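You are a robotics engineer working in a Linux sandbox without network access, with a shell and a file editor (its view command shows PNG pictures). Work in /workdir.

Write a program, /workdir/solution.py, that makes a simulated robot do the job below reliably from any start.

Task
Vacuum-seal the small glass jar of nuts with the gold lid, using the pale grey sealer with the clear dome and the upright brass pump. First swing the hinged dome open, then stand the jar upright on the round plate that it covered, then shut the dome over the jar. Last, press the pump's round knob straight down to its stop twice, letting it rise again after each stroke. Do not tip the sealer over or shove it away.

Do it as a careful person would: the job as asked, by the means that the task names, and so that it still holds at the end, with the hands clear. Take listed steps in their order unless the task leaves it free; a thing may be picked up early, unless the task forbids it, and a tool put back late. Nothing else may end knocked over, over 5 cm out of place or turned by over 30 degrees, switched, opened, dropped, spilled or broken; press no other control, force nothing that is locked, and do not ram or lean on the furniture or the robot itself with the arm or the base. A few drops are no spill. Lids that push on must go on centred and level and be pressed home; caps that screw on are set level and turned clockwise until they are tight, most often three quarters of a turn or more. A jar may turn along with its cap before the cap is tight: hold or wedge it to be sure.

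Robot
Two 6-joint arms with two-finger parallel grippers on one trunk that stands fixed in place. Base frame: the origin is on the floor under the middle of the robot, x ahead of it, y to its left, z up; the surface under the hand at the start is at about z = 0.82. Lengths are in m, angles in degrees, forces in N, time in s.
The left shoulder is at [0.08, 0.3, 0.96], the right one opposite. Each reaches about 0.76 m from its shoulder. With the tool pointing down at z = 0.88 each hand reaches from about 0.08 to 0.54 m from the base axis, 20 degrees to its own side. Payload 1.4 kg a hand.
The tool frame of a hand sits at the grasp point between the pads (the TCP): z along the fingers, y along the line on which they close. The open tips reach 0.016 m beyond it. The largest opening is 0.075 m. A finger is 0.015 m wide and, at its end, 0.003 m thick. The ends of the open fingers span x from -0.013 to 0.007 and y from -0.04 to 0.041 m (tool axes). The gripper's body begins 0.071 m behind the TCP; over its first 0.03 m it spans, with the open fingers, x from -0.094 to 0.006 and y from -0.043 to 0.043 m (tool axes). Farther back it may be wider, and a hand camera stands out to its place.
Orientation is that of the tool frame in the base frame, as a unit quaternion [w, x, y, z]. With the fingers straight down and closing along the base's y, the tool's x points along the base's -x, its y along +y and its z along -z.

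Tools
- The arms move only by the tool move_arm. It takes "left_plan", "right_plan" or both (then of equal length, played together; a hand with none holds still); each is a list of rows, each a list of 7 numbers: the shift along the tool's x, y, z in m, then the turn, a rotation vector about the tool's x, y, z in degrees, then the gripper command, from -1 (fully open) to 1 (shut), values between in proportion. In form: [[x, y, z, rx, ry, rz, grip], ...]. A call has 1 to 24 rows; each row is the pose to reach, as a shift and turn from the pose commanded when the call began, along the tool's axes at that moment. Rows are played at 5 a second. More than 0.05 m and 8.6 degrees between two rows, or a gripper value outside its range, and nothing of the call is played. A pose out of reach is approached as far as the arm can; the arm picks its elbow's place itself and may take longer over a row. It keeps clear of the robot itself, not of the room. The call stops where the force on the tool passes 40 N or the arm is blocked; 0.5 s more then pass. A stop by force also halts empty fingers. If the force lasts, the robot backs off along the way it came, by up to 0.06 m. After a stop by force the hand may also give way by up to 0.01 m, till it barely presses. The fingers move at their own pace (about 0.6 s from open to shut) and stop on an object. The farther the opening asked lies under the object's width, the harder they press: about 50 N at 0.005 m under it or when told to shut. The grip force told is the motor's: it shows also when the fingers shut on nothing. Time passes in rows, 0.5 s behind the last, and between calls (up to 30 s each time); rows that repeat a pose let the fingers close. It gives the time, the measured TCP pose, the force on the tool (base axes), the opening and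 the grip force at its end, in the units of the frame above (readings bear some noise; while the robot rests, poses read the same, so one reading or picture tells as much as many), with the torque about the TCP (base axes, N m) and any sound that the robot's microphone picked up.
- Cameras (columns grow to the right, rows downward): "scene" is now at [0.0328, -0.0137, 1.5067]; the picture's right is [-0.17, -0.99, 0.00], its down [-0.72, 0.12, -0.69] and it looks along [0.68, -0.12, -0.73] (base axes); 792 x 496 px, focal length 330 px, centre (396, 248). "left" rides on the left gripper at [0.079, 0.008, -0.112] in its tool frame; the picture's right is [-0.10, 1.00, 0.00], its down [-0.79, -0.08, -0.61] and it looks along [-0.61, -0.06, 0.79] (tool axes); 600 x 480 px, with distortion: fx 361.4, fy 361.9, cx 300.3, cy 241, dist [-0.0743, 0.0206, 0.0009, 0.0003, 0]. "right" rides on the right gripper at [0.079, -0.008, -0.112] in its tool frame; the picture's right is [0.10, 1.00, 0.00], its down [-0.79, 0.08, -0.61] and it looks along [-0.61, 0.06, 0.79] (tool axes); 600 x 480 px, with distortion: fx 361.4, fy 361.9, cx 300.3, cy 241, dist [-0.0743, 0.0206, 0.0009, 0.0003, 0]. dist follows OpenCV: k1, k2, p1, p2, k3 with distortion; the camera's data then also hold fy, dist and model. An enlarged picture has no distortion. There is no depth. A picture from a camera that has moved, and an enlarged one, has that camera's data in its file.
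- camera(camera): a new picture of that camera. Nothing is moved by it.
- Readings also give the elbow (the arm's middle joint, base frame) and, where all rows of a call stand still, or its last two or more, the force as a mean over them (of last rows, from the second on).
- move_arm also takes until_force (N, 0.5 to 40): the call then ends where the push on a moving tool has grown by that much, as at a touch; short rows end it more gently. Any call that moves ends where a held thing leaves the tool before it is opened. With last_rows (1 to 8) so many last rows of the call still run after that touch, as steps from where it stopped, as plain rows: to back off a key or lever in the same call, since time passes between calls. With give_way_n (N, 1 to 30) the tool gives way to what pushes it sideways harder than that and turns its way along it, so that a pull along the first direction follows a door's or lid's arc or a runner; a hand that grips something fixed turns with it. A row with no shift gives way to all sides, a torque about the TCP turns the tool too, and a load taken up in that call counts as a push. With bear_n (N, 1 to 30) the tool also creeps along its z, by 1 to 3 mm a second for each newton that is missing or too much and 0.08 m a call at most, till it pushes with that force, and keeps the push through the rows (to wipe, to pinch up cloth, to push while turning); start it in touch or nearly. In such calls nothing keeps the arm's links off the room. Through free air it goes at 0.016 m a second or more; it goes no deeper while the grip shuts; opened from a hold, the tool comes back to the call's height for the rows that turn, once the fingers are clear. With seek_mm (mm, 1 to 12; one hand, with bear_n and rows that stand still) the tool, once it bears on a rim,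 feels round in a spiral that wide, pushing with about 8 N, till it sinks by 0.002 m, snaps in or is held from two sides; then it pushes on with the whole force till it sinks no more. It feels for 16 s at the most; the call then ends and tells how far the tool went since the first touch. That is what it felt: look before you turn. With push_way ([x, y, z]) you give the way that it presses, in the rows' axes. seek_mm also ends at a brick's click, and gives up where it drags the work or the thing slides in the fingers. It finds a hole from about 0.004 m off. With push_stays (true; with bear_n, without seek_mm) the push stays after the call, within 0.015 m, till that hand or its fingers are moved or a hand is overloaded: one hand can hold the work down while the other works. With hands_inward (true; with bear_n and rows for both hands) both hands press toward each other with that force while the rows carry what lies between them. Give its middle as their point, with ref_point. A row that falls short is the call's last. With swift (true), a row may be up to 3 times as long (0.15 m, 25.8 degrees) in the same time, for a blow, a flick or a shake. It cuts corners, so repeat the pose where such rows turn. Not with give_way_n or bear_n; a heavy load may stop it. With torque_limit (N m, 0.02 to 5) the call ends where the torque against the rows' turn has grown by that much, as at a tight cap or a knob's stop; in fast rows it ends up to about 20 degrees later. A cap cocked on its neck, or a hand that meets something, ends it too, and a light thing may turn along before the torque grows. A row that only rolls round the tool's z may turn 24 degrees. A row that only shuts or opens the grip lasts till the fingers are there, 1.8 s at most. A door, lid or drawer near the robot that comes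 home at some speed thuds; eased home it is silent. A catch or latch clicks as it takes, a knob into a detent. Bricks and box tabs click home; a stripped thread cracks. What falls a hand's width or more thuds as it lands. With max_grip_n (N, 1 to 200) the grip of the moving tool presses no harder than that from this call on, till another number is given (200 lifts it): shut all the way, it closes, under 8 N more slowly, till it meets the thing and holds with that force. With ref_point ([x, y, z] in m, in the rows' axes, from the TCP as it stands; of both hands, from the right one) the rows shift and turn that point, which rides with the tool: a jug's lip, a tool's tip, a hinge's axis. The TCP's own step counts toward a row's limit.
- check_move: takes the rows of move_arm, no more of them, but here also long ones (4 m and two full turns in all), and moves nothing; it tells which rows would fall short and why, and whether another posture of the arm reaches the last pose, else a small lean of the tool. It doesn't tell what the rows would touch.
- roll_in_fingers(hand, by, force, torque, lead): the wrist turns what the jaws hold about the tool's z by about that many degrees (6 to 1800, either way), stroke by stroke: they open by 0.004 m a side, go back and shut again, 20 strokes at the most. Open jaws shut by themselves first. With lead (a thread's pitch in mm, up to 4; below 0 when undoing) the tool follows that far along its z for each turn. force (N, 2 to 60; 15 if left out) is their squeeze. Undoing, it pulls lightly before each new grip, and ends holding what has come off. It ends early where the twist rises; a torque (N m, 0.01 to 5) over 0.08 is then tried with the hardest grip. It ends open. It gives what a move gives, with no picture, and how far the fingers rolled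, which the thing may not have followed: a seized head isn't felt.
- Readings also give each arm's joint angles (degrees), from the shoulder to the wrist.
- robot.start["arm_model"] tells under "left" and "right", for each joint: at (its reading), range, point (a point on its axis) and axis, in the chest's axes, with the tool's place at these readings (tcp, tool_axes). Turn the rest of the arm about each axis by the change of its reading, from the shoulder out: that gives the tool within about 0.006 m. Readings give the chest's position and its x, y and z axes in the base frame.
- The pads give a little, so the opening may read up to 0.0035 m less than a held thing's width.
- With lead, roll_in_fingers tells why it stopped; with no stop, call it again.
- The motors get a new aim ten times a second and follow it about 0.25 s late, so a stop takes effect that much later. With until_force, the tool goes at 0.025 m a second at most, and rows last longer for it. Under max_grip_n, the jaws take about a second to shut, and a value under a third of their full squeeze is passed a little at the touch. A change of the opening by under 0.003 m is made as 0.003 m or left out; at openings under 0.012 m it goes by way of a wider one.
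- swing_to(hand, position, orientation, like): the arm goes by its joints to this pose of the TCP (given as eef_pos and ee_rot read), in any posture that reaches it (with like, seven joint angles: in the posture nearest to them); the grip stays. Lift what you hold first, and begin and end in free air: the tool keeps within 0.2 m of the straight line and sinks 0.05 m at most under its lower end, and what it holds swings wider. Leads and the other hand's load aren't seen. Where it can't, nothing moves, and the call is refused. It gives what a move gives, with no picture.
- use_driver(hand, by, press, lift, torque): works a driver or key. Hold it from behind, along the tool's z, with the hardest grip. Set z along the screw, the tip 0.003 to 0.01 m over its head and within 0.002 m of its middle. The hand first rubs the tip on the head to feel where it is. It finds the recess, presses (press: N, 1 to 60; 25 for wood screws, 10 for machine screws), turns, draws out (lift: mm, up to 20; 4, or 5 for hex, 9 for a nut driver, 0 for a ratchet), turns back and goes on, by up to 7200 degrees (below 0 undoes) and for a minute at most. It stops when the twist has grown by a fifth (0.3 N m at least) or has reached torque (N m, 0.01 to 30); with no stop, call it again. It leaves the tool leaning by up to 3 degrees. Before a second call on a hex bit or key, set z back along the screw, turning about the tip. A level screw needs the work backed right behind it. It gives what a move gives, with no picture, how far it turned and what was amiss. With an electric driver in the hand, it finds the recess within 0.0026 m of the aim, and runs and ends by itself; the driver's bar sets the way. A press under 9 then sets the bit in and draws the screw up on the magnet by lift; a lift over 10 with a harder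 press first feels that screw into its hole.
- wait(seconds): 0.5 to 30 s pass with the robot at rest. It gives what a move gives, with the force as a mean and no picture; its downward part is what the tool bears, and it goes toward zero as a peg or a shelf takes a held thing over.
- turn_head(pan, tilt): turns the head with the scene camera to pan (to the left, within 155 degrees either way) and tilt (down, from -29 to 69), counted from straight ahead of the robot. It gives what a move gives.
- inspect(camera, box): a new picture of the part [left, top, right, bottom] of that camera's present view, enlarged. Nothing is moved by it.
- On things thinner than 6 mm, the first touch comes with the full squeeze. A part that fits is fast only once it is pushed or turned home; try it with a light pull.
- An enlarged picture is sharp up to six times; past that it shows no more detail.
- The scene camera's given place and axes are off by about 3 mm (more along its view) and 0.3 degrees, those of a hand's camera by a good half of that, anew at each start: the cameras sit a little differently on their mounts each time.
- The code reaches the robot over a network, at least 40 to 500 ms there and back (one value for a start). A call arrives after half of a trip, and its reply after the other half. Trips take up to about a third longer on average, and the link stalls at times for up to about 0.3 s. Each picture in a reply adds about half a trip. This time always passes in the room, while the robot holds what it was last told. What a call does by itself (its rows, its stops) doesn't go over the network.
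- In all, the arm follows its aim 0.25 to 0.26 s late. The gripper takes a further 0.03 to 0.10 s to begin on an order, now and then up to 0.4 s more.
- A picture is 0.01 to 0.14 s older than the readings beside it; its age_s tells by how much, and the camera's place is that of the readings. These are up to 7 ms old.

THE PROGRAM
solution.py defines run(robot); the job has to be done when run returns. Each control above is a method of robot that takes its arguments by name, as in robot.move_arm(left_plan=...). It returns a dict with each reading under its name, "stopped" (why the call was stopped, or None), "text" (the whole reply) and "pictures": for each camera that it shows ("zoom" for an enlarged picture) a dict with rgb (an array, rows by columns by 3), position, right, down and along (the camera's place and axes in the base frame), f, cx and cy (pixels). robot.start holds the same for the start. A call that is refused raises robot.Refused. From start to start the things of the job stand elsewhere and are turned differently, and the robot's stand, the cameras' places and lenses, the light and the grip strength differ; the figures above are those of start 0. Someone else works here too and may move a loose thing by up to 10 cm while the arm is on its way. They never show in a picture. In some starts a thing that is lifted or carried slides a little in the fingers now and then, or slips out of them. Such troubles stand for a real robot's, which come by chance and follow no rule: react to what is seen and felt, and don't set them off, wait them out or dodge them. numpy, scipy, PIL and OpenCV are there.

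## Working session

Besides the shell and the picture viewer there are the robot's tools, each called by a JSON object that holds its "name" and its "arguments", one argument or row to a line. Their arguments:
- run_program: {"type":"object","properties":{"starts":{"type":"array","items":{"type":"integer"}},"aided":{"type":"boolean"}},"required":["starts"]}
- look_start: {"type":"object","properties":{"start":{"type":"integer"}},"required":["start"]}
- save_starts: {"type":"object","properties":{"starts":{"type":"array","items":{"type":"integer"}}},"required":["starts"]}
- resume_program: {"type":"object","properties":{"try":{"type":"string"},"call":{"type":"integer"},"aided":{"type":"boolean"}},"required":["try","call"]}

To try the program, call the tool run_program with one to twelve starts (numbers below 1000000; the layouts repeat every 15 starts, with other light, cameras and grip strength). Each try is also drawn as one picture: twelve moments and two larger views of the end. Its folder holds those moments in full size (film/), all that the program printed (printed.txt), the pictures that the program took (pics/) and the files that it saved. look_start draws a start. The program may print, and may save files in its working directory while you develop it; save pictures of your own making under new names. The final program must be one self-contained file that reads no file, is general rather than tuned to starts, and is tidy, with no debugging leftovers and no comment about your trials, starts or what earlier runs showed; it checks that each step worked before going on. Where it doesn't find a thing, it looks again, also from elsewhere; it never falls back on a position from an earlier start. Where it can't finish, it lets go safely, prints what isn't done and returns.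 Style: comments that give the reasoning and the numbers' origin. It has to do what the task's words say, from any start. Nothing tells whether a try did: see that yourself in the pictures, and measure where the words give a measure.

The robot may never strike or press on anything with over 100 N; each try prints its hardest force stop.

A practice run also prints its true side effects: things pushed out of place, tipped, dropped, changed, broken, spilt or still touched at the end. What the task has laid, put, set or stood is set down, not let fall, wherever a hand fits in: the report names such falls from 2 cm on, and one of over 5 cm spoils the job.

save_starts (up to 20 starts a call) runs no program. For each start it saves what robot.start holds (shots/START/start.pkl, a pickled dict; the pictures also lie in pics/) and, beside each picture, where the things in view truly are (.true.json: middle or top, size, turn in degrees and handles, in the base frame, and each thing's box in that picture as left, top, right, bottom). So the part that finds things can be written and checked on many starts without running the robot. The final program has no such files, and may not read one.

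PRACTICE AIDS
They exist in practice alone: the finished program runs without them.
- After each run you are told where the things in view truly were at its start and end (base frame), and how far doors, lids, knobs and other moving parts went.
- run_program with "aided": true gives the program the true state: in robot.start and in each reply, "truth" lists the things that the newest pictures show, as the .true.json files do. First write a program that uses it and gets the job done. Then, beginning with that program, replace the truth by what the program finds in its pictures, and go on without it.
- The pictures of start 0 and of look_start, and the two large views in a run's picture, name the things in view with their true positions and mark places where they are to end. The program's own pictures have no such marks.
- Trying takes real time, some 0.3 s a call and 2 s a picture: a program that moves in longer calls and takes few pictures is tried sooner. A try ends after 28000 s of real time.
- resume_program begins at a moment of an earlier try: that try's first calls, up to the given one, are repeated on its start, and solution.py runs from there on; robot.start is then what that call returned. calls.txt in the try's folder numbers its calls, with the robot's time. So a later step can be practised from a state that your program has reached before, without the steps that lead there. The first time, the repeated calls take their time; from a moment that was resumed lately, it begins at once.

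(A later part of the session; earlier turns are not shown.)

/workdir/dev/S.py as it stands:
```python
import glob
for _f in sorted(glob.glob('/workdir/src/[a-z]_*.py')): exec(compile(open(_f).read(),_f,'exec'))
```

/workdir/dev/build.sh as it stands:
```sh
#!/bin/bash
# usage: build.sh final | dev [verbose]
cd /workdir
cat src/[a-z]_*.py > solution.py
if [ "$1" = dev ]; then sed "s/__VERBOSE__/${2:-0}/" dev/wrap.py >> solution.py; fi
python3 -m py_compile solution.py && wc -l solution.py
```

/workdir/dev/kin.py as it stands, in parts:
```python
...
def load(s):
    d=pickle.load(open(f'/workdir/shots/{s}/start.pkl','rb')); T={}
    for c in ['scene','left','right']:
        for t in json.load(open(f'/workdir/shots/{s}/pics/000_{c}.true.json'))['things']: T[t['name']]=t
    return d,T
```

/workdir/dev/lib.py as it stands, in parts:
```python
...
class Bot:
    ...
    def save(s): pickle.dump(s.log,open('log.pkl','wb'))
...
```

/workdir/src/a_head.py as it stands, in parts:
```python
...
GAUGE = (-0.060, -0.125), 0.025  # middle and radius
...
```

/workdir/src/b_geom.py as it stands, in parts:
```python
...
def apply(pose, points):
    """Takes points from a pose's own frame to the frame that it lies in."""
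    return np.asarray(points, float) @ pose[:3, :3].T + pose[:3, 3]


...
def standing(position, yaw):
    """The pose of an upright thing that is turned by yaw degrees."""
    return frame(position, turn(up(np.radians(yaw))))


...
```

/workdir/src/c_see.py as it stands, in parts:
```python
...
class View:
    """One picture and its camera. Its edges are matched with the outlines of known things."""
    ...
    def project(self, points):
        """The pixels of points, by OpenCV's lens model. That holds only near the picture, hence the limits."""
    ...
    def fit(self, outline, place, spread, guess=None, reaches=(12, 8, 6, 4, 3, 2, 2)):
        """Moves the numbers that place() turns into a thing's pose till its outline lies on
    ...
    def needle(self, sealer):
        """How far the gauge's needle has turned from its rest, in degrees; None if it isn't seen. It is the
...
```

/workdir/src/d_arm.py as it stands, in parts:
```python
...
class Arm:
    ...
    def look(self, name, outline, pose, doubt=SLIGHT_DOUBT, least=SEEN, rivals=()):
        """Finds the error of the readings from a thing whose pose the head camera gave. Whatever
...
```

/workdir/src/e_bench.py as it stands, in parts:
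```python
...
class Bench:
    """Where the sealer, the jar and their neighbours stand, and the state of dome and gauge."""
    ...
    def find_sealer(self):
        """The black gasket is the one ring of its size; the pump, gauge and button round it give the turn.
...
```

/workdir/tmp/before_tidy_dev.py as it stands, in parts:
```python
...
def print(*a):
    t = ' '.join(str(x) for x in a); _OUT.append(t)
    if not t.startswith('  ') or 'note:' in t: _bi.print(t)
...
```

{"name": "run_program", "arguments": {
  "starts": [101,102,103,104,105]
}}

```text
start 101: the program ran to its end; ended at 190 s after 119 calls; force stops 0; side effects: none; picture: runs/030_start101/film.png
truly, at the start (base frame, m): vacuum bell middle [0.569, -0.02, 0.925], turned to -0.0 degrees (shut 0.0, open 88.0); nut jar middle [0.487, 0.241, 0.864], turned -150.0 degrees; vacuum bell plate top [0.573, -0.02, 0.85], turned -90.0 degrees; vacuum pump middle [0.593, -0.145, 1.026], slid to -0.0 (shut 0.0, open 0.065); crown cap middle [0.459, -0.27, 0.823], turned 90.0 degrees; crown cap middle [0.469, -0.315, 0.823], turned 90.0 degrees; candle mould middle [0.48, 0.35, 0.865], turned 90.0 degrees; nut jar lid middle [0.487, 0.241, 0.905], turned -150.0 degrees; crown cap middle [0.468, -0.36, 0.823], turned 90.0 degrees; crown cap middle [0.467, -0.405, 0.823], turned 90.0 degrees; beeswax cake middle [0.47, 0.445, 0.831], turned 90.0 degrees; uncapped cider bottle middle [0.58, -0.285, 0.915], turned -90.0 degrees; uncapped cider bottle middle [0.58, -0.36, 0.915], turned -90.0 degrees; beeswax cake middle [0.47, 0.52, 0.831], turned 90.0 degrees; apple pulp cake middle [0.47, -0.57, 0.845], turned 90.0 degrees; press bench crown cap drawer middle [0.548, 0.442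, 0.688], slid to 0.0 (shut 0.0, open 0.344)
truly, at the end (base frame, m): vacuum bell middle [0.569, -0.02, 0.925], turned to -0.0 degrees (shut 0.0, open 88.0); nut jar middle [0.576, -0.023, 0.894], turned -173.0 degrees; vacuum bell plate top [0.573, -0.02, 0.85], turned -90.0 degrees; vacuum pump middle [0.593, -0.145, 1.026], slid to -0.0 (shut 0.0, open 0.065); candle mould middle [0.48, 0.35, 0.865], turned 90.0 degrees; crown cap middle [0.459, -0.27, 0.823], turned 90.0 degrees; crown cap middle [0.469, -0.315, 0.823], turned 90.0 degrees; crown cap middle [0.468, -0.36, 0.823], turned 90.0 degrees; crown cap middle [0.467, -0.405, 0.823], turned 90.0 degrees; beeswax cake middle [0.47, 0.445, 0.831], turned 90.0 degrees; uncapped cider bottle middle [0.58, -0.285, 0.915], turned -90.0 degrees; uncapped cider bottle middle [0.58, -0.36, 0.915], turned -90.0 degrees; apple pulp cake middle [0.47, -0.57, 0.845], turned 90.0 degrees; vent button middle [0.473, -0.02, 0.852], slid to -0.0 (shut 0.0, open 0.003); wax tap middle [0.687, 0.412, 1.003], turned to 0.0 degrees (shut 0.0, open 90.0); nut jar lid middle [0.577, -0.023, 0.935], turned -174.0 degrees
truly, parts that move: vacuum bell turns from 0 (shut) to 88 (open) degrees: -0 at the start, -0 to 82.1 on the way, -0 at the end; vacuum pump slides from 0 (shut) to 65 (open) mm: -0 at the start, -0 to -0 on the way, -0 at the end; press bench crown cap drawer slides from 0 (shut) to 344 (open) mm: 0 at the start, 0 to 0 on the way, 0 at the end; wax tap turns from 0 (shut) to 90 (open) degrees: 0 at the start, 0 to 0 on the way, 0 at the end; vent button slides from 0 (shut) to 3 (open) mm: -0 at the start, -0 to -0 on the way, -0 at the end; press bench candle drawer slides from 0 (shut) to 344 (open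) mm: 0 at the start, 0 to 0 on the way, 0 at the end; crown capper lever turns from 0 (shut) to 72 (open) degrees: 0 at the start, 0 to 0 on the way, 0 at the end
The jar stands under the shut dome, and the gauge shows two full strokes.

start 102: the program ran to its end; ended at 185 s after 116 calls; force stops 0; side effects: none; picture: runs/030_start102/film.png
truly, at the start (base frame, m): vacuum bell middle [0.536, 0.036, 0.925], turned to -0.0 degrees (shut 0.0, open 88.0); nut jar middle [0.498, 0.24, 0.864], turned -141.0 degrees; vacuum pump middle [0.56, -0.089, 1.026], slid to -0.0 (shut 0.0, open 0.065); crown cap middle [0.459, -0.27, 0.823], turned 90.0 degrees; crown cap middle [0.469, -0.315, 0.823], turned 90.0 degrees; candle mould middle [0.48, 0.35, 0.865], turned 90.0 degrees; crown cap middle [0.468, -0.36, 0.823], turned 90.0 degrees; nut jar lid middle [0.498, 0.24, 0.905], turned -141.0 degrees; crown cap middle [0.467, -0.405, 0.823], turned 90.0 degrees; beeswax cake middle [0.47, 0.445, 0.831], turned 90.0 degrees; uncapped cider bottle middle [0.58, -0.285, 0.915], turned -90.0 degrees; uncapped cider bottle middle [0.58, -0.36, 0.915], turned -90.0 degrees; beeswax cake middle [0.47, 0.52, 0.831], turned 90.0 degrees; vent button middle [0.44, 0.036, 0.852], slid to -0.0 (shut 0.0, open 0.003); apple pulp cake middle [0.47, -0.57, 0.845], turned 90.0 degrees; press bench crown cap drawer middle [0.548, 0.442, 0.688], slid to 0.0 (shut 0.0, open 0.344)
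truly, at the end (base frame, m): vacuum bell middle [0.536, 0.036, 0.925], turned to -0.0 degrees (shut 0.0, open 88.0); nut jar middle [0.544, 0.036, 0.894], turned -163.0 degrees; vacuum bell plate top [0.54, 0.036, 0.85], turned -90.0 degrees; vacuum pump middle [0.56, -0.089, 1.026], slid to -0.0 (shut 0.0, open 0.065); candle mould middle [0.48, 0.35, 0.865], turned 90.0 degrees; crown cap middle [0.459, -0.27, 0.823], turned 90.0 degrees; crown cap middle [0.469, -0.315, 0.823], turned 90.0 degrees; crown cap middle [0.468, -0.36, 0.823], turned 90.0 degrees; crown cap middle [0.467, -0.405, 0.823], turned 90.0 degrees; beeswax cake middle [0.47, 0.445, 0.831], turned 90.0 degrees; uncapped cider bottle middle [0.58, -0.285, 0.915], turned -90.0 degrees; uncapped cider bottle middle [0.58, -0.36, 0.915], turned -90.0 degrees; vent button middle [0.44, 0.036, 0.852], slid to -0.0 (shut 0.0, open 0.003); apple pulp cake middle [0.47, -0.57, 0.845], turned 90.0 degrees; nut jar lid middle [0.544, 0.036, 0.935], turned -164.0 degrees; wax tap middle [0.687, 0.412, 1.003], turned to 0.0 degrees (shut 0.0, open 90.0)
truly, parts that move: vacuum bell turns from 0 (shut) to 88 (open) degrees: -0 at the start, -0 to 84.7 on the way, -0 at the end; vacuum pump slides from 0 (shut) to 65 (open) mm: -0 at the start, -0 to -0 on the way, -0 at the end; vent button slides from 0 (shut) to 3 (open) mm: -0 at the start, -0 to -0 on the way, -0 at the end; press bench crown cap drawer slides from 0 (shut) to 344 (open) mm: 0 at the start, 0 to 0 on the way, 0 at the end; wax tap turns from 0 (shut) to 90 (open) degrees: 0 at the start, 0 to 0 on the way, 0 at the end; press bench candle drawer slides from 0 (shut) to 344 (open) mm: 0 at the start, 0 to 0 on the way, 0 at the end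; crown capper lever turns from 0 (shut) to 72 (open) degrees: 0 at the start, 0 to 0 on the way, 0 at the end; wax melter dial turns from 0 (shut) to 160 (open) degrees: 0 at the start, 0 to 0 on the way, 0 at the end
The jar stands under the shut dome, and the gauge shows two full strokes.

start 103: the program ran to its end; ended at 187 s after 117 calls; force stops 0; side effects: none; picture: runs/030_start103/film.png
truly, at the start (base frame, m): vacuum bell middle [0.505, -0.12, 0.925], turned to -0.0 degrees (shut 0.0, open 88.0); nut jar middle [0.501, 0.098, 0.864], turned 39.0 degrees; vacuum bell plate top [0.509, -0.12, 0.85], turned -90.0 degrees; vacuum pump middle [0.529, -0.245, 1.026], slid to -0.0 (shut 0.0, open 0.065); candle mould middle [0.48, 0.25, 0.865], turned 90.0 degrees; beeswax cake middle [0.47, 0.345, 0.831], turned 90.0 degrees; beeswax cake middle [0.47, 0.42, 0.831], turned 90.0 degrees; crown cap middle [0.459, -0.37, 0.823], turned 90.0 degrees; vent button middle [0.409, -0.12, 0.852], slid to -0.0 (shut 0.0, open 0.003); nut jar lid middle [0.501, 0.098, 0.905], turned 39.0 degrees; crown cap middle [0.468, -0.46, 0.823], turned 90.0 degrees; jar vacuum bell middle [0.499, -0.16, 0.89], turned -90.0 degrees; press bench crown cap drawer middle [0.548, 0.343, 0.688], slid to 0.0 (shut 0.0, open 0.344); crown cap middle [0.467, -0.505, 0.823], turned 90.0 degrees; uncapped cider bottle middle [0.58, -0.385, 0.915], turned -90.0 degrees; wax tap middle [0.687, 0.312, 1.003], turned to 0.0 degrees (shut 0.0, open 90.0)
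truly, at the end (base frame, m): vacuum bell middle [0.505, -0.12, 0.925], turned to -0.0 degrees (shut 0.0, open 88.0); nut jar middle [0.512, -0.122, 0.894], turned 12.0 degrees; vacuum pump middle [0.529, -0.245, 1.026], slid to -0.0 (shut 0.0, open 0.065); candle mould middle [0.48, 0.25, 0.865], turned 90.0 degrees; beeswax cake middle [0.47, 0.345, 0.831], turned 90.0 degrees; vent button middle [0.409, -0.12, 0.852], slid to -0.0 (shut 0.0, open 0.003); crown cap middle [0.459, -0.37, 0.823], turned 90.0 degrees; nut jar lid middle [0.512, -0.122, 0.935], turned 14.0 degrees; beeswax cake middle [0.47, 0.42, 0.831], turned 90.0 degrees; crown cap middle [0.469, -0.415, 0.823], turned 90.0 degrees; jar vacuum bell middle [0.499, -0.16, 0.89], turned -90.0 degrees; crown cap middle [0.468, -0.46, 0.823], turned 90.0 degrees; uncapped cider bottle middle [0.58, -0.385, 0.915], turned -90.0 degrees; crown cap middle [0.467, -0.505, 0.823], turned 90.0 degrees; uncapped cider bottle middle [0.58, -0.46, 0.915], turned -90.0 degrees; wax tap middle [0.687, 0.312, 1.003], turned to 0.0 degrees (shut 0.0, open 90.0)
truly, parts that move: vacuum bell turns from 0 (shut) to 88 (open) degrees: -0 at the start, -0 to 85.7 on the way, -0 at the end; vacuum pump slides from 0 (shut) to 65 (open) mm: -0 at the start, -0 to -0 on the way, -0 at the end; vent button slides from 0 (shut) to 3 (open) mm: -0 at the start, -0 to -0 on the way, -0 at the end; press bench crown cap drawer slides from 0 (shut) to 344 (open) mm: 0 at the start, 0 to 0 on the way, 0 at the end; wax tap turns from 0 (shut) to 90 (open) degrees: 0 at the start, 0 to 0 on the way, 0 at the end; press bench candle drawer slides from 0 (shut) to 344 (open) mm: 0 at the start, 0 to 0 on the way, 0 at the end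; crown capper lever turns from 0 (shut) to 72 (open) degrees: 0 at the start, 0 to 0 on the way, 0 at the end; wax melter dial turns from 0 (shut) to 160 (open) degrees: 0 at the start, 0 to 0 on the way, 0 at the end
The jar stands under the shut dome, and the gauge shows two full strokes.

start 104: the program ran to its end; ended at 195 s after 124 calls; force stops 0; side effects: none; picture: runs/030_start104/film.png
truly, at the start (base frame, m): vacuum bell middle [0.586, -0.165, 0.925], turned to -0.0 degrees (shut 0.0, open 88.0); nut jar middle [0.473, 0.063, 0.864], turned -141.0 degrees; vacuum pump middle [0.61, -0.29, 1.026], slid to -0.0 (shut 0.0, open 0.065); beeswax cake middle [0.52, 0.345, 0.831], turned 90.0 degrees; candle mould middle [0.53, 0.25, 0.865], turned 90.0 degrees; crown cap middle [0.509, -0.37, 0.823], turned 90.0 degrees; vent button middle [0.49, -0.165, 0.852], slid to -0.0 (shut 0.0, open 0.003); beeswax cake middle [0.52, 0.42, 0.831], turned 90.0 degrees; crown cap middle [0.518, -0.46, 0.823], turned 90.0 degrees; jar vacuum bell middle [0.58, -0.205, 0.89], turned -90.0 degrees; crown cap middle [0.517, -0.505, 0.823], turned 90.0 degrees; nut jar lid middle [0.473, 0.063, 0.905], turned -141.0 degrees; uncapped cider bottle middle [0.63, -0.385, 0.915], turned -90.0 degrees; uncapped cider bottle middle [0.63, -0.46, 0.915], turned -90.0 degrees; press bench crown cap drawer middle [0.598, 0.343, 0.688], slid to 0.0 (shut 0.0, open 0.344); press bench candle drawer middle [0.598, -0.133, 0.688], slid to 0.0 (shut 0.0, open 0.344)
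truly, at the end (base frame, m): vacuum bell middle [0.586, -0.165, 0.925], turned to -0.0 degrees (shut 0.0, open 88.0); nut jar middle [0.595, -0.167, 0.894], turned -166.0 degrees; vacuum bell plate top [0.59, -0.165, 0.85], turned -90.0 degrees; vacuum pump middle [0.61, -0.29, 1.026], slid to -0.0 (shut 0.0, open 0.065); candle mould middle [0.53, 0.25, 0.865], turned 90.0 degrees; vent button middle [0.49, -0.165, 0.852], slid to -0.0 (shut 0.0, open 0.003); beeswax cake middle [0.52, 0.345, 0.831], turned 90.0 degrees; crown cap middle [0.509, -0.37, 0.823], turned 90.0 degrees; beeswax cake middle [0.52, 0.42, 0.831], turned 90.0 degrees; crown cap middle [0.519, -0.415, 0.823], turned 90.0 degrees; nut jar lid middle [0.595, -0.167, 0.935], turned -165.0 degrees; crown cap middle [0.518, -0.46, 0.823], turned 90.0 degrees; jar vacuum bell middle [0.58, -0.205, 0.89], turned -90.0 degrees; crown cap middle [0.517, -0.505, 0.823], turned 90.0 degrees; uncapped cider bottle middle [0.63, -0.385, 0.915], turned -90.0 degrees; uncapped cider bottle middle [0.63, -0.46, 0.915], turned -90.0 degrees
truly, parts that move: vacuum bell turns from 0 (shut) to 88 (open) degrees: -0 at the start, -0 to 84.7 on the way, -0 at the end; vacuum pump slides from 0 (shut) to 65 (open) mm: -0 at the start, -0 to -0 on the way, -0 at the end; vent button slides from 0 (shut) to 3 (open) mm: -0 at the start, -0 to -0 on the way, -0 at the end; press bench crown cap drawer slides from 0 (shut) to 344 (open) mm: 0 at the start, 0 to 0 on the way, 0 at the end; press bench candle drawer slides from 0 (shut) to 344 (open) mm: 0 at the start, 0 to 0 on the way, 0 at the end; wax tap turns from 0 (shut) to 90 (open) degrees: 0 at the start, 0 to 0 on the way, 0 at the end; wax melter dial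 turns from 0 (shut) to 160 (open) degrees: 0 at the start, 0 to 0 on the way, 0 at the end; crown capper lever turns from 0 (shut) to 72 (open) degrees: 0 at the start, 0 to 0 on the way, 0 at the end
The jar stands under the shut dome, and the gauge shows two full strokes.

start 105: the program ran to its end; ended at 217 s after 115 calls; force stops 0; side effects: none; picture: runs/030_start105/film.png
truly, at the start (base frame, m): vacuum bell middle [0.582, -0.02, 0.925], turned to -0.0 degrees (shut 0.0, open 88.0); nut jar middle [0.434, 0.225, 0.864], turned -150.0 degrees; vacuum bell plate top [0.586, -0.02, 0.85], turned -90.0 degrees; vacuum pump middle [0.606, -0.145, 1.026], slid to -0.0 (shut 0.0, open 0.065); crown cap middle [0.419, -0.315, 0.823], turned 90.0 degrees; crown cap middle [0.409, -0.27, 0.823], turned 90.0 degrees; crown cap middle [0.418, -0.36, 0.823], turned 90.0 degrees; crown cap middle [0.417, -0.405, 0.823], turned 90.0 degrees; uncapped cider bottle middle [0.53, -0.285, 0.915], turned -90.0 degrees; candle mould middle [0.43, 0.35, 0.865], turned 90.0 degrees; uncapped cider bottle middle [0.53, -0.36, 0.915], turned -90.0 degrees; nut jar lid middle [0.434, 0.225, 0.905], turned -150.0 degrees; beeswax cake middle [0.42, 0.445, 0.831], turned 90.0 degrees; beeswax cake middle [0.42, 0.52, 0.831], turned 90.0 degrees; apple pulp cake middle [0.42, -0.57, 0.845], turned 90.0 degrees; vent button middle [0.486, -0.02, 0.852], slid to -0.0 (shut 0.0, open 0.003)
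truly, at the end (base frame, m): vacuum bell middle [0.582, -0.02, 0.925], turned to -0.0 degrees (shut 0.0, open 88.0); nut jar middle [0.586, -0.022, 0.894], turned -177.0 degrees; vacuum bell plate top [0.586, -0.02, 0.85], turned -90.0 degrees; vacuum pump middle [0.606, -0.145, 1.026], slid to -0.0 (shut 0.0, open 0.065); candle mould middle [0.43, 0.35, 0.865], turned 90.0 degrees; crown cap middle [0.409, -0.27, 0.823], turned 90.0 degrees; crown cap middle [0.419, -0.315, 0.823], turned 90.0 degrees; crown cap middle [0.418, -0.36, 0.823], turned 90.0 degrees; crown cap middle [0.417, -0.405, 0.823], turned 90.0 degrees; uncapped cider bottle middle [0.53, -0.285, 0.915], turned -90.0 degrees; uncapped cider bottle middle [0.53, -0.36, 0.915], turned -90.0 degrees; beeswax cake middle [0.42, 0.445, 0.831], turned 90.0 degrees; beeswax cake middle [0.42, 0.52, 0.831], turned 90.0 degrees; apple pulp cake middle [0.42, -0.57, 0.845], turned 90.0 degrees; wax tap middle [0.637, 0.412, 1.003], turned to 0.0 degrees (shut 0.0, open 90.0); vent button middle [0.486, -0.02, 0.852], slid to -0.0 (shut 0.0, open 0.003)
truly, parts that move: vacuum bell turns from 0 (shut) to 88 (open) degrees: -0 at the start, -0 to 87 on the way, -0 at the end; vacuum pump slides from 0 (shut) to 65 (open) mm: -0 at the start, -0 to -0 on the way, -0 at the end; vent button slides from 0 (shut) to 3 (open) mm: -0 at the start, -0 to -0 on the way, -0 at the end; press bench crown cap drawer slides from 0 (shut) to 344 (open) mm: 0 at the start, 0 to 0 on the way, 0 at the end; wax tap turns from 0 (shut) to 90 (open) degrees: 0 at the start, 0 to 0 on the way, 0 at the end; press bench candle drawer slides from 0 (shut) to 344 (open) mm: 0 at the start, 0 to 0 on the way, 0 at the end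; crown capper lever turns from 0 (shut) to 72 (open) degrees: 0 at the start, 0 to 0 on the way, 0 at the end; wax melter dial turns from 0 (shut) to 160 (open) degrees: 0 at the start, 0 to 0 on the way, 0 at the end
The jar stands under the shut dome, and the gauge shows two full strokes.
```

```bash
cd /workdir; md5sum solution.py; ls runs/030_start101 runs/030_start101/pics | head -70; tail -32 runs/030_start101/calls.txt | cut -c1-170; python3 - <<'EOF'
import glob,pickle
for d in sorted(glob.glob('/workdir/runs/*')):
    try: log=pickle.load(open(d+'/log.pkl','rb'))
    except Exception: continue
    v=[]
    for i,en in enumerate(log):
        e=en[-1] if isinstance(en,(tuple,list)) else en
        if not isinstance(e,dict): continue
        for t in e.get('truth',[]) or []:
            if t['name']=='vacuum pump' and abs(t.get('now',0))>0.002: v.append((i,t['now']))
    if v: print(d[9:],v[:24])
EOF
```

```text
04da4863330a836a87e0d85feed4b4eb  solution.py
runs/030_start101:
calls.txt
film
film.png
pics
printed.txt
solution.py

runs/030_start101/pics:
000_left.json
000_left.png
000_right.json
000_right.png
000_scene.json
000_scene.png
007_scene.json
007_scene.png
008_zoom.json
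008_zoom.png
009_zoom.json
009_zoom.png
010_zoom.json
010_zoom.png
013_right.json
013_right.png
016_right.json
016_right.png
035_scene.json
035_scene.png
036_zoom.json
036_zoom.png
037_zoom.json
037_zoom.png
038_zoom.json
038_zoom.png
040_left.json
040_left.png
044_left.json
044_left.png
046_left.json
046_left.png
049_left.json
049_left.png
054_left.json
054_left.png
058_left.json
058_left.png
060_left.json
060_left.png
061_left.json
061_left.png
064_left.json
064_left.png
074_scene.json
074_scene.png
075_zoom.json
075_zoom.png
076_zoom.json
076_zoom.png
078_right.json
078_right.png
082_right.json
082_right.png
102_scene.json
102_scene.png
103_zoom.json
103_zoom.png
104_zoom.json
104_zoom.png
105_zoom.json
88 151.1 s move_arm
89 151.4 s camera
90 153.3 s move_arm
91 154.3 s move_arm
92 155.3 s move_arm
93 156.3 s move_arm
94 157.4 s move_arm
95 158.4 s move_arm
96 159.4 s move_arm
97 160.4 s move_arm
98 161.5 s move_arm
99 161.6 s camera
100 163.3 s move_arm
101 164.3 s move_arm
102 169.4 s move_arm
103 169.5 s inspect
104 170.7 s move_arm
105 171.7 s move_arm
106 171.8 s camera
107 173.3 s move_arm
108 174.3 s move_arm
109 179.4 s move_arm
110 179.6 s inspect
111 181.3 s move_arm
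112 183.6 s move_arm
113 186.6 s move_arm
114 187.4 s swing_to
115 188.5 s turn_head
116 188.7 s camera
117 189.1 s inspect
118 189.8 s inspect
119 190.2 s inspect
runs/005_start0 [(63, 0.0028), (64, 0.0028), (65, 0.0108), (66, 0.0108)]
runs/006_start0 [(6, 0.0071), (7, 0.0071), (8, 0.0181), (9, 0.018)]
runs/007_start0 [(5, 0.0157)]
runs/010_start0 [(88, 0.0041)]
runs/011_start12 [(97, 0.004)]
runs/011_start3 [(97, 0.0042), (104, 0.0055)]
runs/012_start17 [(99, 0.0053)]
runs/012_start20 [(113, 0.0117)]
runs/014_start22 [(98, 0.0037)]
runs/014_start23 [(91, 0.0045)]
runs/017_start40 [(130, 0.0089)]
```

```bash
cd /workdir; for d in runs/00[6-9]*; do echo "== $d"; head -c 1500 $d/printed.txt; echo; done; ls runs/030_start101/film; tail -30 runs/008*/solution.py | cut -c1-200
```

```text
== runs/006_start0
True
#3  t=133.4 p=[ 0.5965 -0.1465  1.096 ] ypr=[15.7 37.5  0.2] err=[-1.8  0.7  2.4] [ 0.3 -0.4 -0.3] F=[-6.8, -1.6, -5.1] T=[0.02, -0.08, -0.02] w=0.0 g=38.8 dome=-0.0 pump=-0.0 stop=None []
#4 F4 t=135.0 p=[ 0.5997 -0.1468  1.072 ] ypr=[15.7 37.9 -0. ] err=[13.9  3.9 31.5] [ 1.8 -6.5 -0.1] F=[7.3, 2.6, 8.1] T=[-0.01, -0.01, -0.06] w=0.0 g=38.7 dome=-0.0 pump=-0.0 stop=None []
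#5    later t=135.0 p=[ 0.5997 -0.1468  1.072 ] ypr=[15.7 37.9 -0. ] err=[13.9  3.9 31.5] [ 1.8 -6.5 -0.1] F=[7.3, 2.6, 8.1] T=[-0.01, -0.01, -0.06] w=0.0 g=38.7 dome=-0.0 pump=-0.0 stop=None ['taken']
#6 F8 t=136.7 p=[ 0.5972 -0.1471  1.063 ] ypr=[15.5 38.4 -0.2] err=[27.2  8.1 60.9] [  3.3 -12.4  -0.2] F=[-1.7, -0.3, 5.4] T=[0.04, -0.12, -0.01] w=0.0 g=38.6 dome=-0.0 pump=0.0071 stop=None []
#7    later t=136.7 p=[ 0.5972 -0.1471  1.063 ] ypr=[15.5 38.4 -0.2] err=[27.2  8.1 60.9] [  3.3 -12.4  -0.2] F=[-1.7, -0.3, 5.4] T=[0.04, -0.12, -0.01] w=0.0 g=38.6 dome=-0.0 pump=0.0071 stop=None ['taken']
#8 F10 t=138.2 p=[ 0.5967 -0.1471  1.0513] ypr=[15.5 38.7 -0.1] err=[36.4 10.9 72.7] [  4.2 -15.4  -0.2] F=[3.7, 1.2, 10.6] T=[-0.02, 0.01, -0.01] w=0.0 g=38.2 dome=-0.0 pump=0.0181 stop=None []
#9    later t=138.2 p=[ 0.5967 -0.1471  1.0513] ypr=[15.5 38.7 -0.1] err=[36.4 10.9 72.7] [  4.2 -15.4  -0.2] F=[3.7, 1.2, 10.6] T=[-0.02, 0.01, -0.01] w=0.0 g=38.2 dome=-0.0 pump=0.018 stop=None ['taken']
#10 F12 t=140.3 p=[ 0.6129 -0.1432  1.0694] ypr=[15.4 31.9 -0.2] err=[ 63.7  17.9 116.4] [  6.9 -25.2  -0.3] F=
== runs/007_start0
#3  t=133.9 p=[ 0.6133 -0.142   1.0787] ypr=[15.9  7.6  0.2] err=[-1.3  0.6  6.9] [ 0.3 -0.3  0. ] F=[-0.1, 0.1, 2.1] T=[0.0, 0.07, -0.05] w=0.006 g=0.0 dome=-0.0 pump=-0.0 stop=None []
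#4    later t=133.9 p=[ 0.6133 -0.142   1.0787] ypr=[15.9  7.6  0.2] err=[-1.3  0.6  6.9] [ 0.3 -0.3  0. ] F=[-0.1, 0.1, 2.1] T=[0.0, 0.07, -0.05] w=0.006 g=0.0 dome=-0.0 pump=-0.0 stop=None ['taken']
#5 holdtest t=139.9 p=[ 0.6117 -0.1427  1.0471] ypr=[15.8 10.2  0.1] err=[24.3  7.6 83.1] [  4.2 -14.5  -0. ] F=[-4.1, -0.5, 5.4] T=[0.02, -0.1, 0.0] w=0.006 g=0.2 dome=-0.0 pump=0.0157 stop=None []
#6 holdtest t=141.3 p=[ 0.6143 -0.14    1.0744] ypr=[16.   9.8  0.2] err=[ -0.3   2.6 -17.4] [-0.3  1.8  0.1] F=[-3.6, -1.4, -2.5] T=[0.09, -0.09, 0.01] w=0.006 g=0.0 dome=-0.0 pump=-0.0 stop=None []
#7    later t=141.3 p=[ 0.6143 -0.14    1.0744] ypr=[16.   9.8  0.2] err=[ -0.3   2.6 -17.4] [-0.3  1.8  0.1] F=[-3.6, -1.4, -2.5] T=[0.09, -0.09, 0.01] w=0.006 g=0.0 dome=-0.0 pump=-0.0 stop=None ['taken']
#9  t=145.0 p=[ 0.613  -0.1422  1.079 ] ypr=[15.9  7.7  0.2] err=[-1.6  0.4  7.2] [ 0.3 -0.3  0. ] F=[0.6, 0.5, 2.1] T=[0.02, 0.07, 0.0] w=0.006 g=0.2 dome=-0.0 pump=-0.0 stop=None []
#10    later t=145.0 p=[ 0.613  -0.1422  1.079 ] ypr=[15.9  7.7  0.2] err=[-1.6  0.4  7.2] [ 0.3 -0.3  0. ] F=[0.6, 0.5, 2.1] T=[0.02, 0.07, 0.0] w=0.006 g=0.2 dome=-0.0 pump=-0.0 stop=None ['taken']
#13 bear t=150.2 p=[ 0.6216 -0.1393  1.0641] ypr=[15.9 -3.3  0.2] err=[ 7.   3.3 -7.7] [  3.3 -10.8   0.1] F=[-3.4, -1.0, 6
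== runs/008_start1
[]

== runs/008_start11
[]

== runs/008_start14
[]

== runs/008_start3
[]

== runs/008_start4
[]

== runs/008_start6
[]

== runs/009_start1
arrive [-3.2  0.6  0. ] [-0.19  0.64 -0.75 -0.01 -0.49 -0.49]
wait [-3.2  0.7  0.1] [-0.27  0.68 -0.82  0.07 -0.69 -0.48]
wait [-3.1  0.8  0.2] [-0.28  0.67 -0.77  0.04 -0.7  -0.48]
lat   1.5 [-2.8  2.5  0.3] [-0.26  0.65 -0.77  0.12 -0.52 -0.37]
lat     3 [-2.8  2.5  0.3] [-0.04  0.65 -0.77  0.13 -0.36 -0.24]
lat   4.5 [-2.6  4.1 -0.4] [-0.02  0.51 -0.67  0.03 -0.22 -0.05]
lat     6 [-2.8  4.7 -0.3] [ 0.15  0.58 -0.75  0.06  0.06  0.11]
lat   7.5 [-2.6  6.4 -0.3] [ 0.13  0.53 -0.69  0.05  0.04  0.1 ]
lat     6 [-2.6  5.9 -0.3] [-0.02  0.53 -0.68  0.05 -0.07 -0.  ]
lat   4.5 [-2.1  5.2 -0.1] [-0.12  0.41 -0.48 -0.03 -0.15 -0.07]
lat     3 [-2.3  4.1 -0.1] [-0.24  0.44 -0.51 -0.06 -0.38 -0.19]
lat   1.5 [-2.3  3.5 -0.1] [-0.36  0.42 -0.48 -0.06 -0.47 -0.27]
lat     0 [-2.3  1.9 -0.1] [-0.33  0.53 -0.71  0.19 -0.39 -0.27]
lat  -1.5 [-2.2  1.   0.1] [-0.41  0.52 -0.65  0.14 -0.45 -0.33]
lat    -3 [-2.3 -0.8  0. ] [-0.37  0.54 -0.7   0.17 -0.42 -0.3 ]
lat  -4.5 [-2.3 -2.3  0. ] [-0.37  0.56 -0.72  0.18 -0.42 -0.3 ]
lat    -3 [-2.3 -1.9  0.1] [-0.21  0.53 -0.67  0.15 -0.3  -0.2 ]
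lat  -1.5 [-2.4 -1.5  0.2] [-0.05  0.56 -0.68  0.13 -0.18 -0.1 ]
lat     0 [-2.2  0.1  0.3] [ 0.01  0.47 -0.51  0.    0.11  0.11]
lat     0 [-2.2  0.1  0.3] [ 0.01  0.47 -0.51  0.    0.11  0.11]
z   1.5 [-1.8 -0.4  1.1] [ 0.07  0.48 -0.76  0.35  0.07  0.07]
z     3 [-1.2  0.3  3. ] [-0.02  0.57 -0.96  0.73  0.03  0.04]
z   4.5 [-1.  -0.2  5.9] [ 0.03  0.61 -0.77  0.65  0.06  0.14]
z     6 [-1.3  0.1  6. ]
00_0s.png
01_15s.png
02_26s.png
03_47s.png
04_66s.png
05_84s.png
06_96s.png
07_109s.png
08_134s.png
09_151s.png
10_169s.png
11_190s.pngtail: option used in invalid context -- 3
```

```bash
cd /workdir; tail -n +14 runs/007_start0/printed.txt | cut -c1-200; echo; tail -n +9 runs/006_start0/printed.txt | cut -c1-200; for d in runs/01[0-8]_* runs/026* runs/029*; do f=$d/dev.txt; [ -f $f ] || f=$d/printed.txt; echo "$d $(grep -o 'needle=[-0-9.]*' $f | cut -c8-12 | tr '\n' ' ') $(grep -c 'blocked' $f)"; done; cat dev/rbuild.sh; cat dev/resume.py
```

```text
#10 F12 t=140.3 p=[ 0.6129 -0.1432  1.0694] ypr=[15.4 31.9 -0.2] err=[ 63.7  17.9 116.4] [  6.9 -25.2  -0.3] F=[2.0, 0.4, 1.2] T=[0.03, -0.05, 0.01] w=0.0 g=39.4 dome=-0.0 pump=-0.0 stop=stopped in ro
#11    later t=140.3 p=[ 0.6129 -0.1432  1.0694] ypr=[15.4 31.9 -0.2] err=[0. 0. 0.] [0. 0. 0.] F=[2.0, 0.4, 1.2] T=[0.03, -0.05, 0.01] w=0.0 g=39.4 dome=-0.0 pump=-0.0 stop=None ['taken']
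#12 F14 t=143.9 p=[ 0.6    -0.147   1.0704] ypr=[15.4 35.8 -0.3] err=[ 57.5  16.  112. ] [  6.7 -24.7  -0.3] F=[-0.9, -0.6, 4.6] T=[0.09, -0.11, -0.02] w=0.0 g=38.7 dome=-0.0 pump=0.0007 stop=stopped 
#13    later t=143.9 p=[ 0.6    -0.147   1.0704] ypr=[15.4 35.8 -0.3] err=[0. 0. 0.] [0. 0. 0.] F=[-0.9, -0.6, 4.6] T=[0.09, -0.11, -0.02] w=0.0 g=38.7 dome=-0.0 pump=0.0005 stop=None ['taken']
#14 F16 t=147.0 p=[ 0.5061 -0.1745  0.9305] ypr=[15.3 70.7 -0.8] err=[-26.6  -8.7 -16.6] [-1.9  5.8  0.2] F=[1.1, 0.9, 2.8] T=[-0.04, 0.01, -0.03] w=0.0 g=38.7 dome=-0.0 pump=-0.0 stop=None ['stops so
#15    later t=147.0 p=[ 0.5061 -0.1745  0.9305] ypr=[15.3 70.7 -0.8] err=[-26.6  -8.7 -16.6] [-1.9  5.8  0.2] F=[1.1, 0.9, 2.8] T=[-0.04, 0.01, -0.03] w=0.0 g=38.7 dome=-0.0 pump=-0.0 stop=None ['tak
#16 F18 t=149.2 p=[ 0.4759 -0.1827  0.8671] ypr=[14.6 75.1 -1.4] err=[-35.1 -10.7 -17.9] [-2.3  6.7  0.1] F=[6.4, 3.1, 1.2] T=[-0.06, 0.03, -0.03] w=0.0 g=38.4 dome=-0.0 pump=-0.0 stop=None ['stops so
#17    later t=149.2 p=[ 0.4759 -0.1827  0.8671] ypr=[14.6 75.1 -1.4] err=[-35.1 -10.7 -17.9] [-2.3  6.7  0.1] F=[6.4, 3.1, 1.2] T=[-0.06, 0.03, -0.03] w=0.0 g=38.4 dome=-0.0 pump=-0.0 stop=None ['tak
#18 F20 t=150.7 p=[ 0.4754 -0.1825  0.8668] ypr=[14.7 75.2 -1.4] err=[-23.6  -7.2  -7.6] [-1.4  3.6  0.2] F=[7.9, 2.0, 4.2] T=[-0.09, 0.07, -0.01] w=0.0 g=38.5 dome=-0.0 pump=-0.0 stop=None ['stops so
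#19    later t=150.7 p=[ 0.4754 -0.1825  0.8668] ypr=[14.7 75.2 -1.4] err=[-23.6  -7.2  -7.6] [-1.4  3.6  0.2] F=[7.9, 2.0, 4.2] T=[-0.09, 0.07, -0.01] w=0.0 g=38.5 dome=-0.0 pump=-0.0 stop=None ['tak
#20 F22 t=152.2 p=[ 0.474  -0.1822  0.8662] ypr=[14.6 75.  -1.5] err=[-12.8  -3.4   1.5] [-0.4  0.1  0.2] F=[6.4, 1.8, 7.3] T=[-0.02, -0.06, 0.0] w=0.0 g=39.1 dome=-0.0 pump=-0.0 stop=None ['stops so 
#21    later t=152.2 p=[ 0.474  -0.1822  0.8662] ypr=[14.6 75.  -1.5] err=[-12.8  -3.4   1.5] [-0.4  0.1  0.2] F=[6.4, 1.8, 7.3] T=[-0.02, -0.06, 0.0] w=0.0 g=39.1 dome=-0.0 pump=-0.0 stop=None ['take
#22 F24 t=153.8 p=[ 0.4731 -0.1839  0.8657] ypr=[14.7 75.3 -1.3] err=[-1.3 -1.6  9.9] [ 0.4 -2.8  0.1] F=[6.1, 2.5, 7.8] T=[-0.05, -0.1, -0.02] w=0.0 g=38.6 dome=-0.0 pump=-0.0 stop=None ['stops so fa
#23    later t=153.8 p=[ 0.4731 -0.1839  0.8657] ypr=[14.7 75.3 -1.3] err=[-1.3 -1.6  9.9] [ 0.4 -2.8  0.1] F=[6.1, 2.5, 7.8] T=[-0.05, -0.1, -0.02] w=0.0 g=38.6 dome=-0.0 pump=-0.0 stop=None ['taken'
#24 F27 t=155.3 p=[ 0.4724 -0.1838  0.8647] ypr=[14.4 75.5 -1.6] err=[17.   3.9 20.7] [ 1.7 -7.4  0.1] F=[7.8, 3.3, 11.8] T=[-0.01, 0.04, -0.02] w=0.0 g=38.9 dome=-0.0 pump=-0.0 stop=None ['stops so f
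#25    later t=155.3 p=[ 0.4724 -0.1838  0.8647] ypr=[14.4 75.5 -1.6] err=[17.   3.9 20.7] [ 1.7 -7.4  0.1] F=[7.8, 3.3, 11.8] T=[-0.01, 0.04, -0.02] w=0.0 g=38.9 dome=-0.0 pump=-0.0 stop=None ['taken
#26  t=159.8 p=[ 0.5717 -0.1548  1.049 ] ypr=[15.8 49.8 -0. ] err=[-26.6  -7.6 -44.6] [-3.2 11.4 -0.1] F=[-2.1, -0.6, 0.1] T=[0.04, -0.04, 0.05] w=0.0 g=38.1 dome=-0.0 pump=-0.0 stop=None ['stops so f
#27    later t=159.8 p=[ 0.5717 -0.1548  1.049 ] ypr=[15.8 49.8 -0. ] err=[-26.6  -7.6 -44.6] [-3.2 11.4 -0.1] F=[-2.1, -0.6, 0.1] T=[0.04, -0.04, 0.05] w=0.0 g=38.1 dome=-0.0 pump=-0.0 stop=None ['ta
runs/010_start0 -0.08 41.09 41.01 41.07  2
runs/011_start1 -0.52 42.34 76.77 101.8 123.5 121.4  2
runs/011_start12 -0.30 44.43 80.20 105.1 126.2 121.7  2
runs/011_start3 0.007 43.37 79.42 103.4 123.2 122.6  2
runs/012_start16 36.27 67.02 67.04  2
runs/012_start17 39.25 69.32 69.33  1
runs/012_start19 36.21 66.95 66.88  0
runs/012_start20 42.62 72.30 72.28  1
runs/013_start16  1
runs/014_start21 35.86 66.64 66.61  0
runs/014_start22 39.10 69.42 69.36  1
runs/014_start23 40.45 70.92 71.21  1
runs/014_start24 35.83 66.73 66.74  0
runs/015_start25  0
runs/015_start26  0
runs/015_start27  0
runs/015_start28  0
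runs/015_start29  0
runs/016_start26 -0.22 35.88 66.63 66.69  0
runs/017_start30 -0.24 36.13 66.84 66.85  0
runs/017_start33 -0.39 35.50 65.56 65.55  0
runs/017_start40 0.006 41.57 70.43 70.43  1
runs/017_start42 -0.19 36.08 66.66 66.61  0
runs/017_start43 -0.24 35.93 66.77 66.73  0
runs/017_start44 -0.11 36.05 66.52 66.51  0
runs/018_start40 -0.06 42.11 71.08 71.07  1
runs/026_start51 0.030 36.03 66.66 66.56  0
runs/029_start67 -0.27 36.03 66.40 66.45  0
#!/bin/bash
# rbuild.sh TRY CALL [extra.py]
cd /workdir; dev/build.sh dev >/dev/null; sed -e "s/__TRY__/$1/" -e "s/__CALL__/$2/" dev/resume.py >> solution.py; [ -n "$3" ] && cat $3 >> solution.py; python3 -m py_compile solution.py


# ================================================================ resume harness: the first calls are answered from an earlier try's log
import glob as _glob, os as _os
class _Replay:
    def __init__(s, robot, d, last):
        s._r = robot; s.Refused = robot.Refused; s.last = last; s.i = 0
        s.L = _pk.load(open(d + '/log.pkl', 'rb')); s.d = d
        s.fs = [f for f in sorted(_glob.glob(d + '/pics/*.png')) if not _os.path.basename(f).startswith('000_')]
        s.start = s._reply(0)
    def _reply(s, i):
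        e = dict(s.L[i][2]); P = {}
        for c, p in e['pictures'].items():
            f = s.d + f'/pics/000_{c}.png' if i == 0 else s.fs.pop(0)
            P[c] = {**p, 'rgb': np.array(_Im.open(f).convert('RGB'))}
        e['pictures'] = P; return e
    def __getattr__(s, n):
        def f(**k):
            s.i += 1
            if s.i > s.last: return getattr(s._r, n)(**k)
            assert s.L[s.i][0] == n, (s.i, n, s.L[s.i][0])
            return s._reply(s.i)
        return f
_run0 = run
def run(robot): _run0(_Replay(robot, '/workdir/runs/__TRY__', __CALL__))
```

```bash
cd /workdir; cat > dev/end.py <<'EOF'
"""gauge before / after one / after two strokes, and the jar at the end, for unaided tries"""
import sys,glob,json,re; sys.path.insert(0,'dev')
import numpy as np, cv2
from PIL import Image, ImageDraw
import S
rows=[]
def load(f):
    p=json.load(open(f[:-4]+'.json')); p['rgb']=np.array(Image.open(f).convert('RGB')); return p
for d in sys.argv[1:]:
    Z=sorted(glob.glob(d+'/pics/*_zoom.png')); A=sorted(glob.glob(d+'/pics/[0-9]*.png'))
    last_scene=max(i for i,f in enumerate(A) if f.endswith('scene.png'))
    class R:
        q=[f for f in A[last_scene:]]
        def turn_head(s,**k): pass
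        def camera(s,**k): return {'pictures':{'scene':load(s.q.pop(0))}}
        def inspect(s,**k): return {'pictures':{'zoom':load(s.q.pop(0))}}
    b=S.Bench(R()); b.look(0); assert b.find_sealer()
    # the gauge pictures: those after the survey that follows the shutting
    scenes=[i for i,f in enumerate(A) if f.endswith('scene.png')]
    G=[f for f in A[scenes[-2]:last_scene] if f.endswith('zoom.png')][2:]+[A[-1]]
    tiles=[]; vals=[]
    for f in G:
        v=S.View(load(f)); x=v.fit(S.base_outline,lambda x:b.sealer@S.standing((*x[:2],0),x[2]),[.003,.003,2.]); pose=b.sealer@S.standing((*x[:2],0),x[2])
        n=v.needle(pose); vals.append(None if n is None else round(float(n),1))
        u,w=v.project(S.apply(pose,[*S.GAUGE[0],0])); im=Image.open(f).convert('RGB').crop((u-60,w-60,u+60,w+60)).resize((190,190),Image.LANCZOS)
        ImageDraw.Draw(im).text((3,3),f'{d[-3:]} {vals[-1]}',fill=(0,255,255)); tiles.append(im)
    tiles=tiles[:4]+[Image.open(A[last_scene+1]).convert('RGB').resize((303,190),Image.LANCZOS),Image.open(A[last_scene]).convert('RGB').resize((303,190),Image.LANCZOS)]
    print(d,vals); rows.append(tiles)
W=Image.new('RGB',(4*190+606,190*len(rows)))
for r,ts in enumerate(rows):
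    x=0
    for t in ts: W.paste(t,(x,190*r)); x+=t.width
W.save('tmp/end.png')
EOF
python3 dev/end.py runs/030_start10?
```

```text
runs/030_start101 [-0.1, 36.2, 66.9, 66.9]
runs/030_start102 [-0.4, 36.1, 66.7, 66.7]
runs/030_start103 [-0.2, 35.9, 66.7, 66.7]
runs/030_start104 [-0.2, 35.9, 67.1, 67.0]
runs/030_start105 [-0.1, 35.9, 66.9, 66.9]
```

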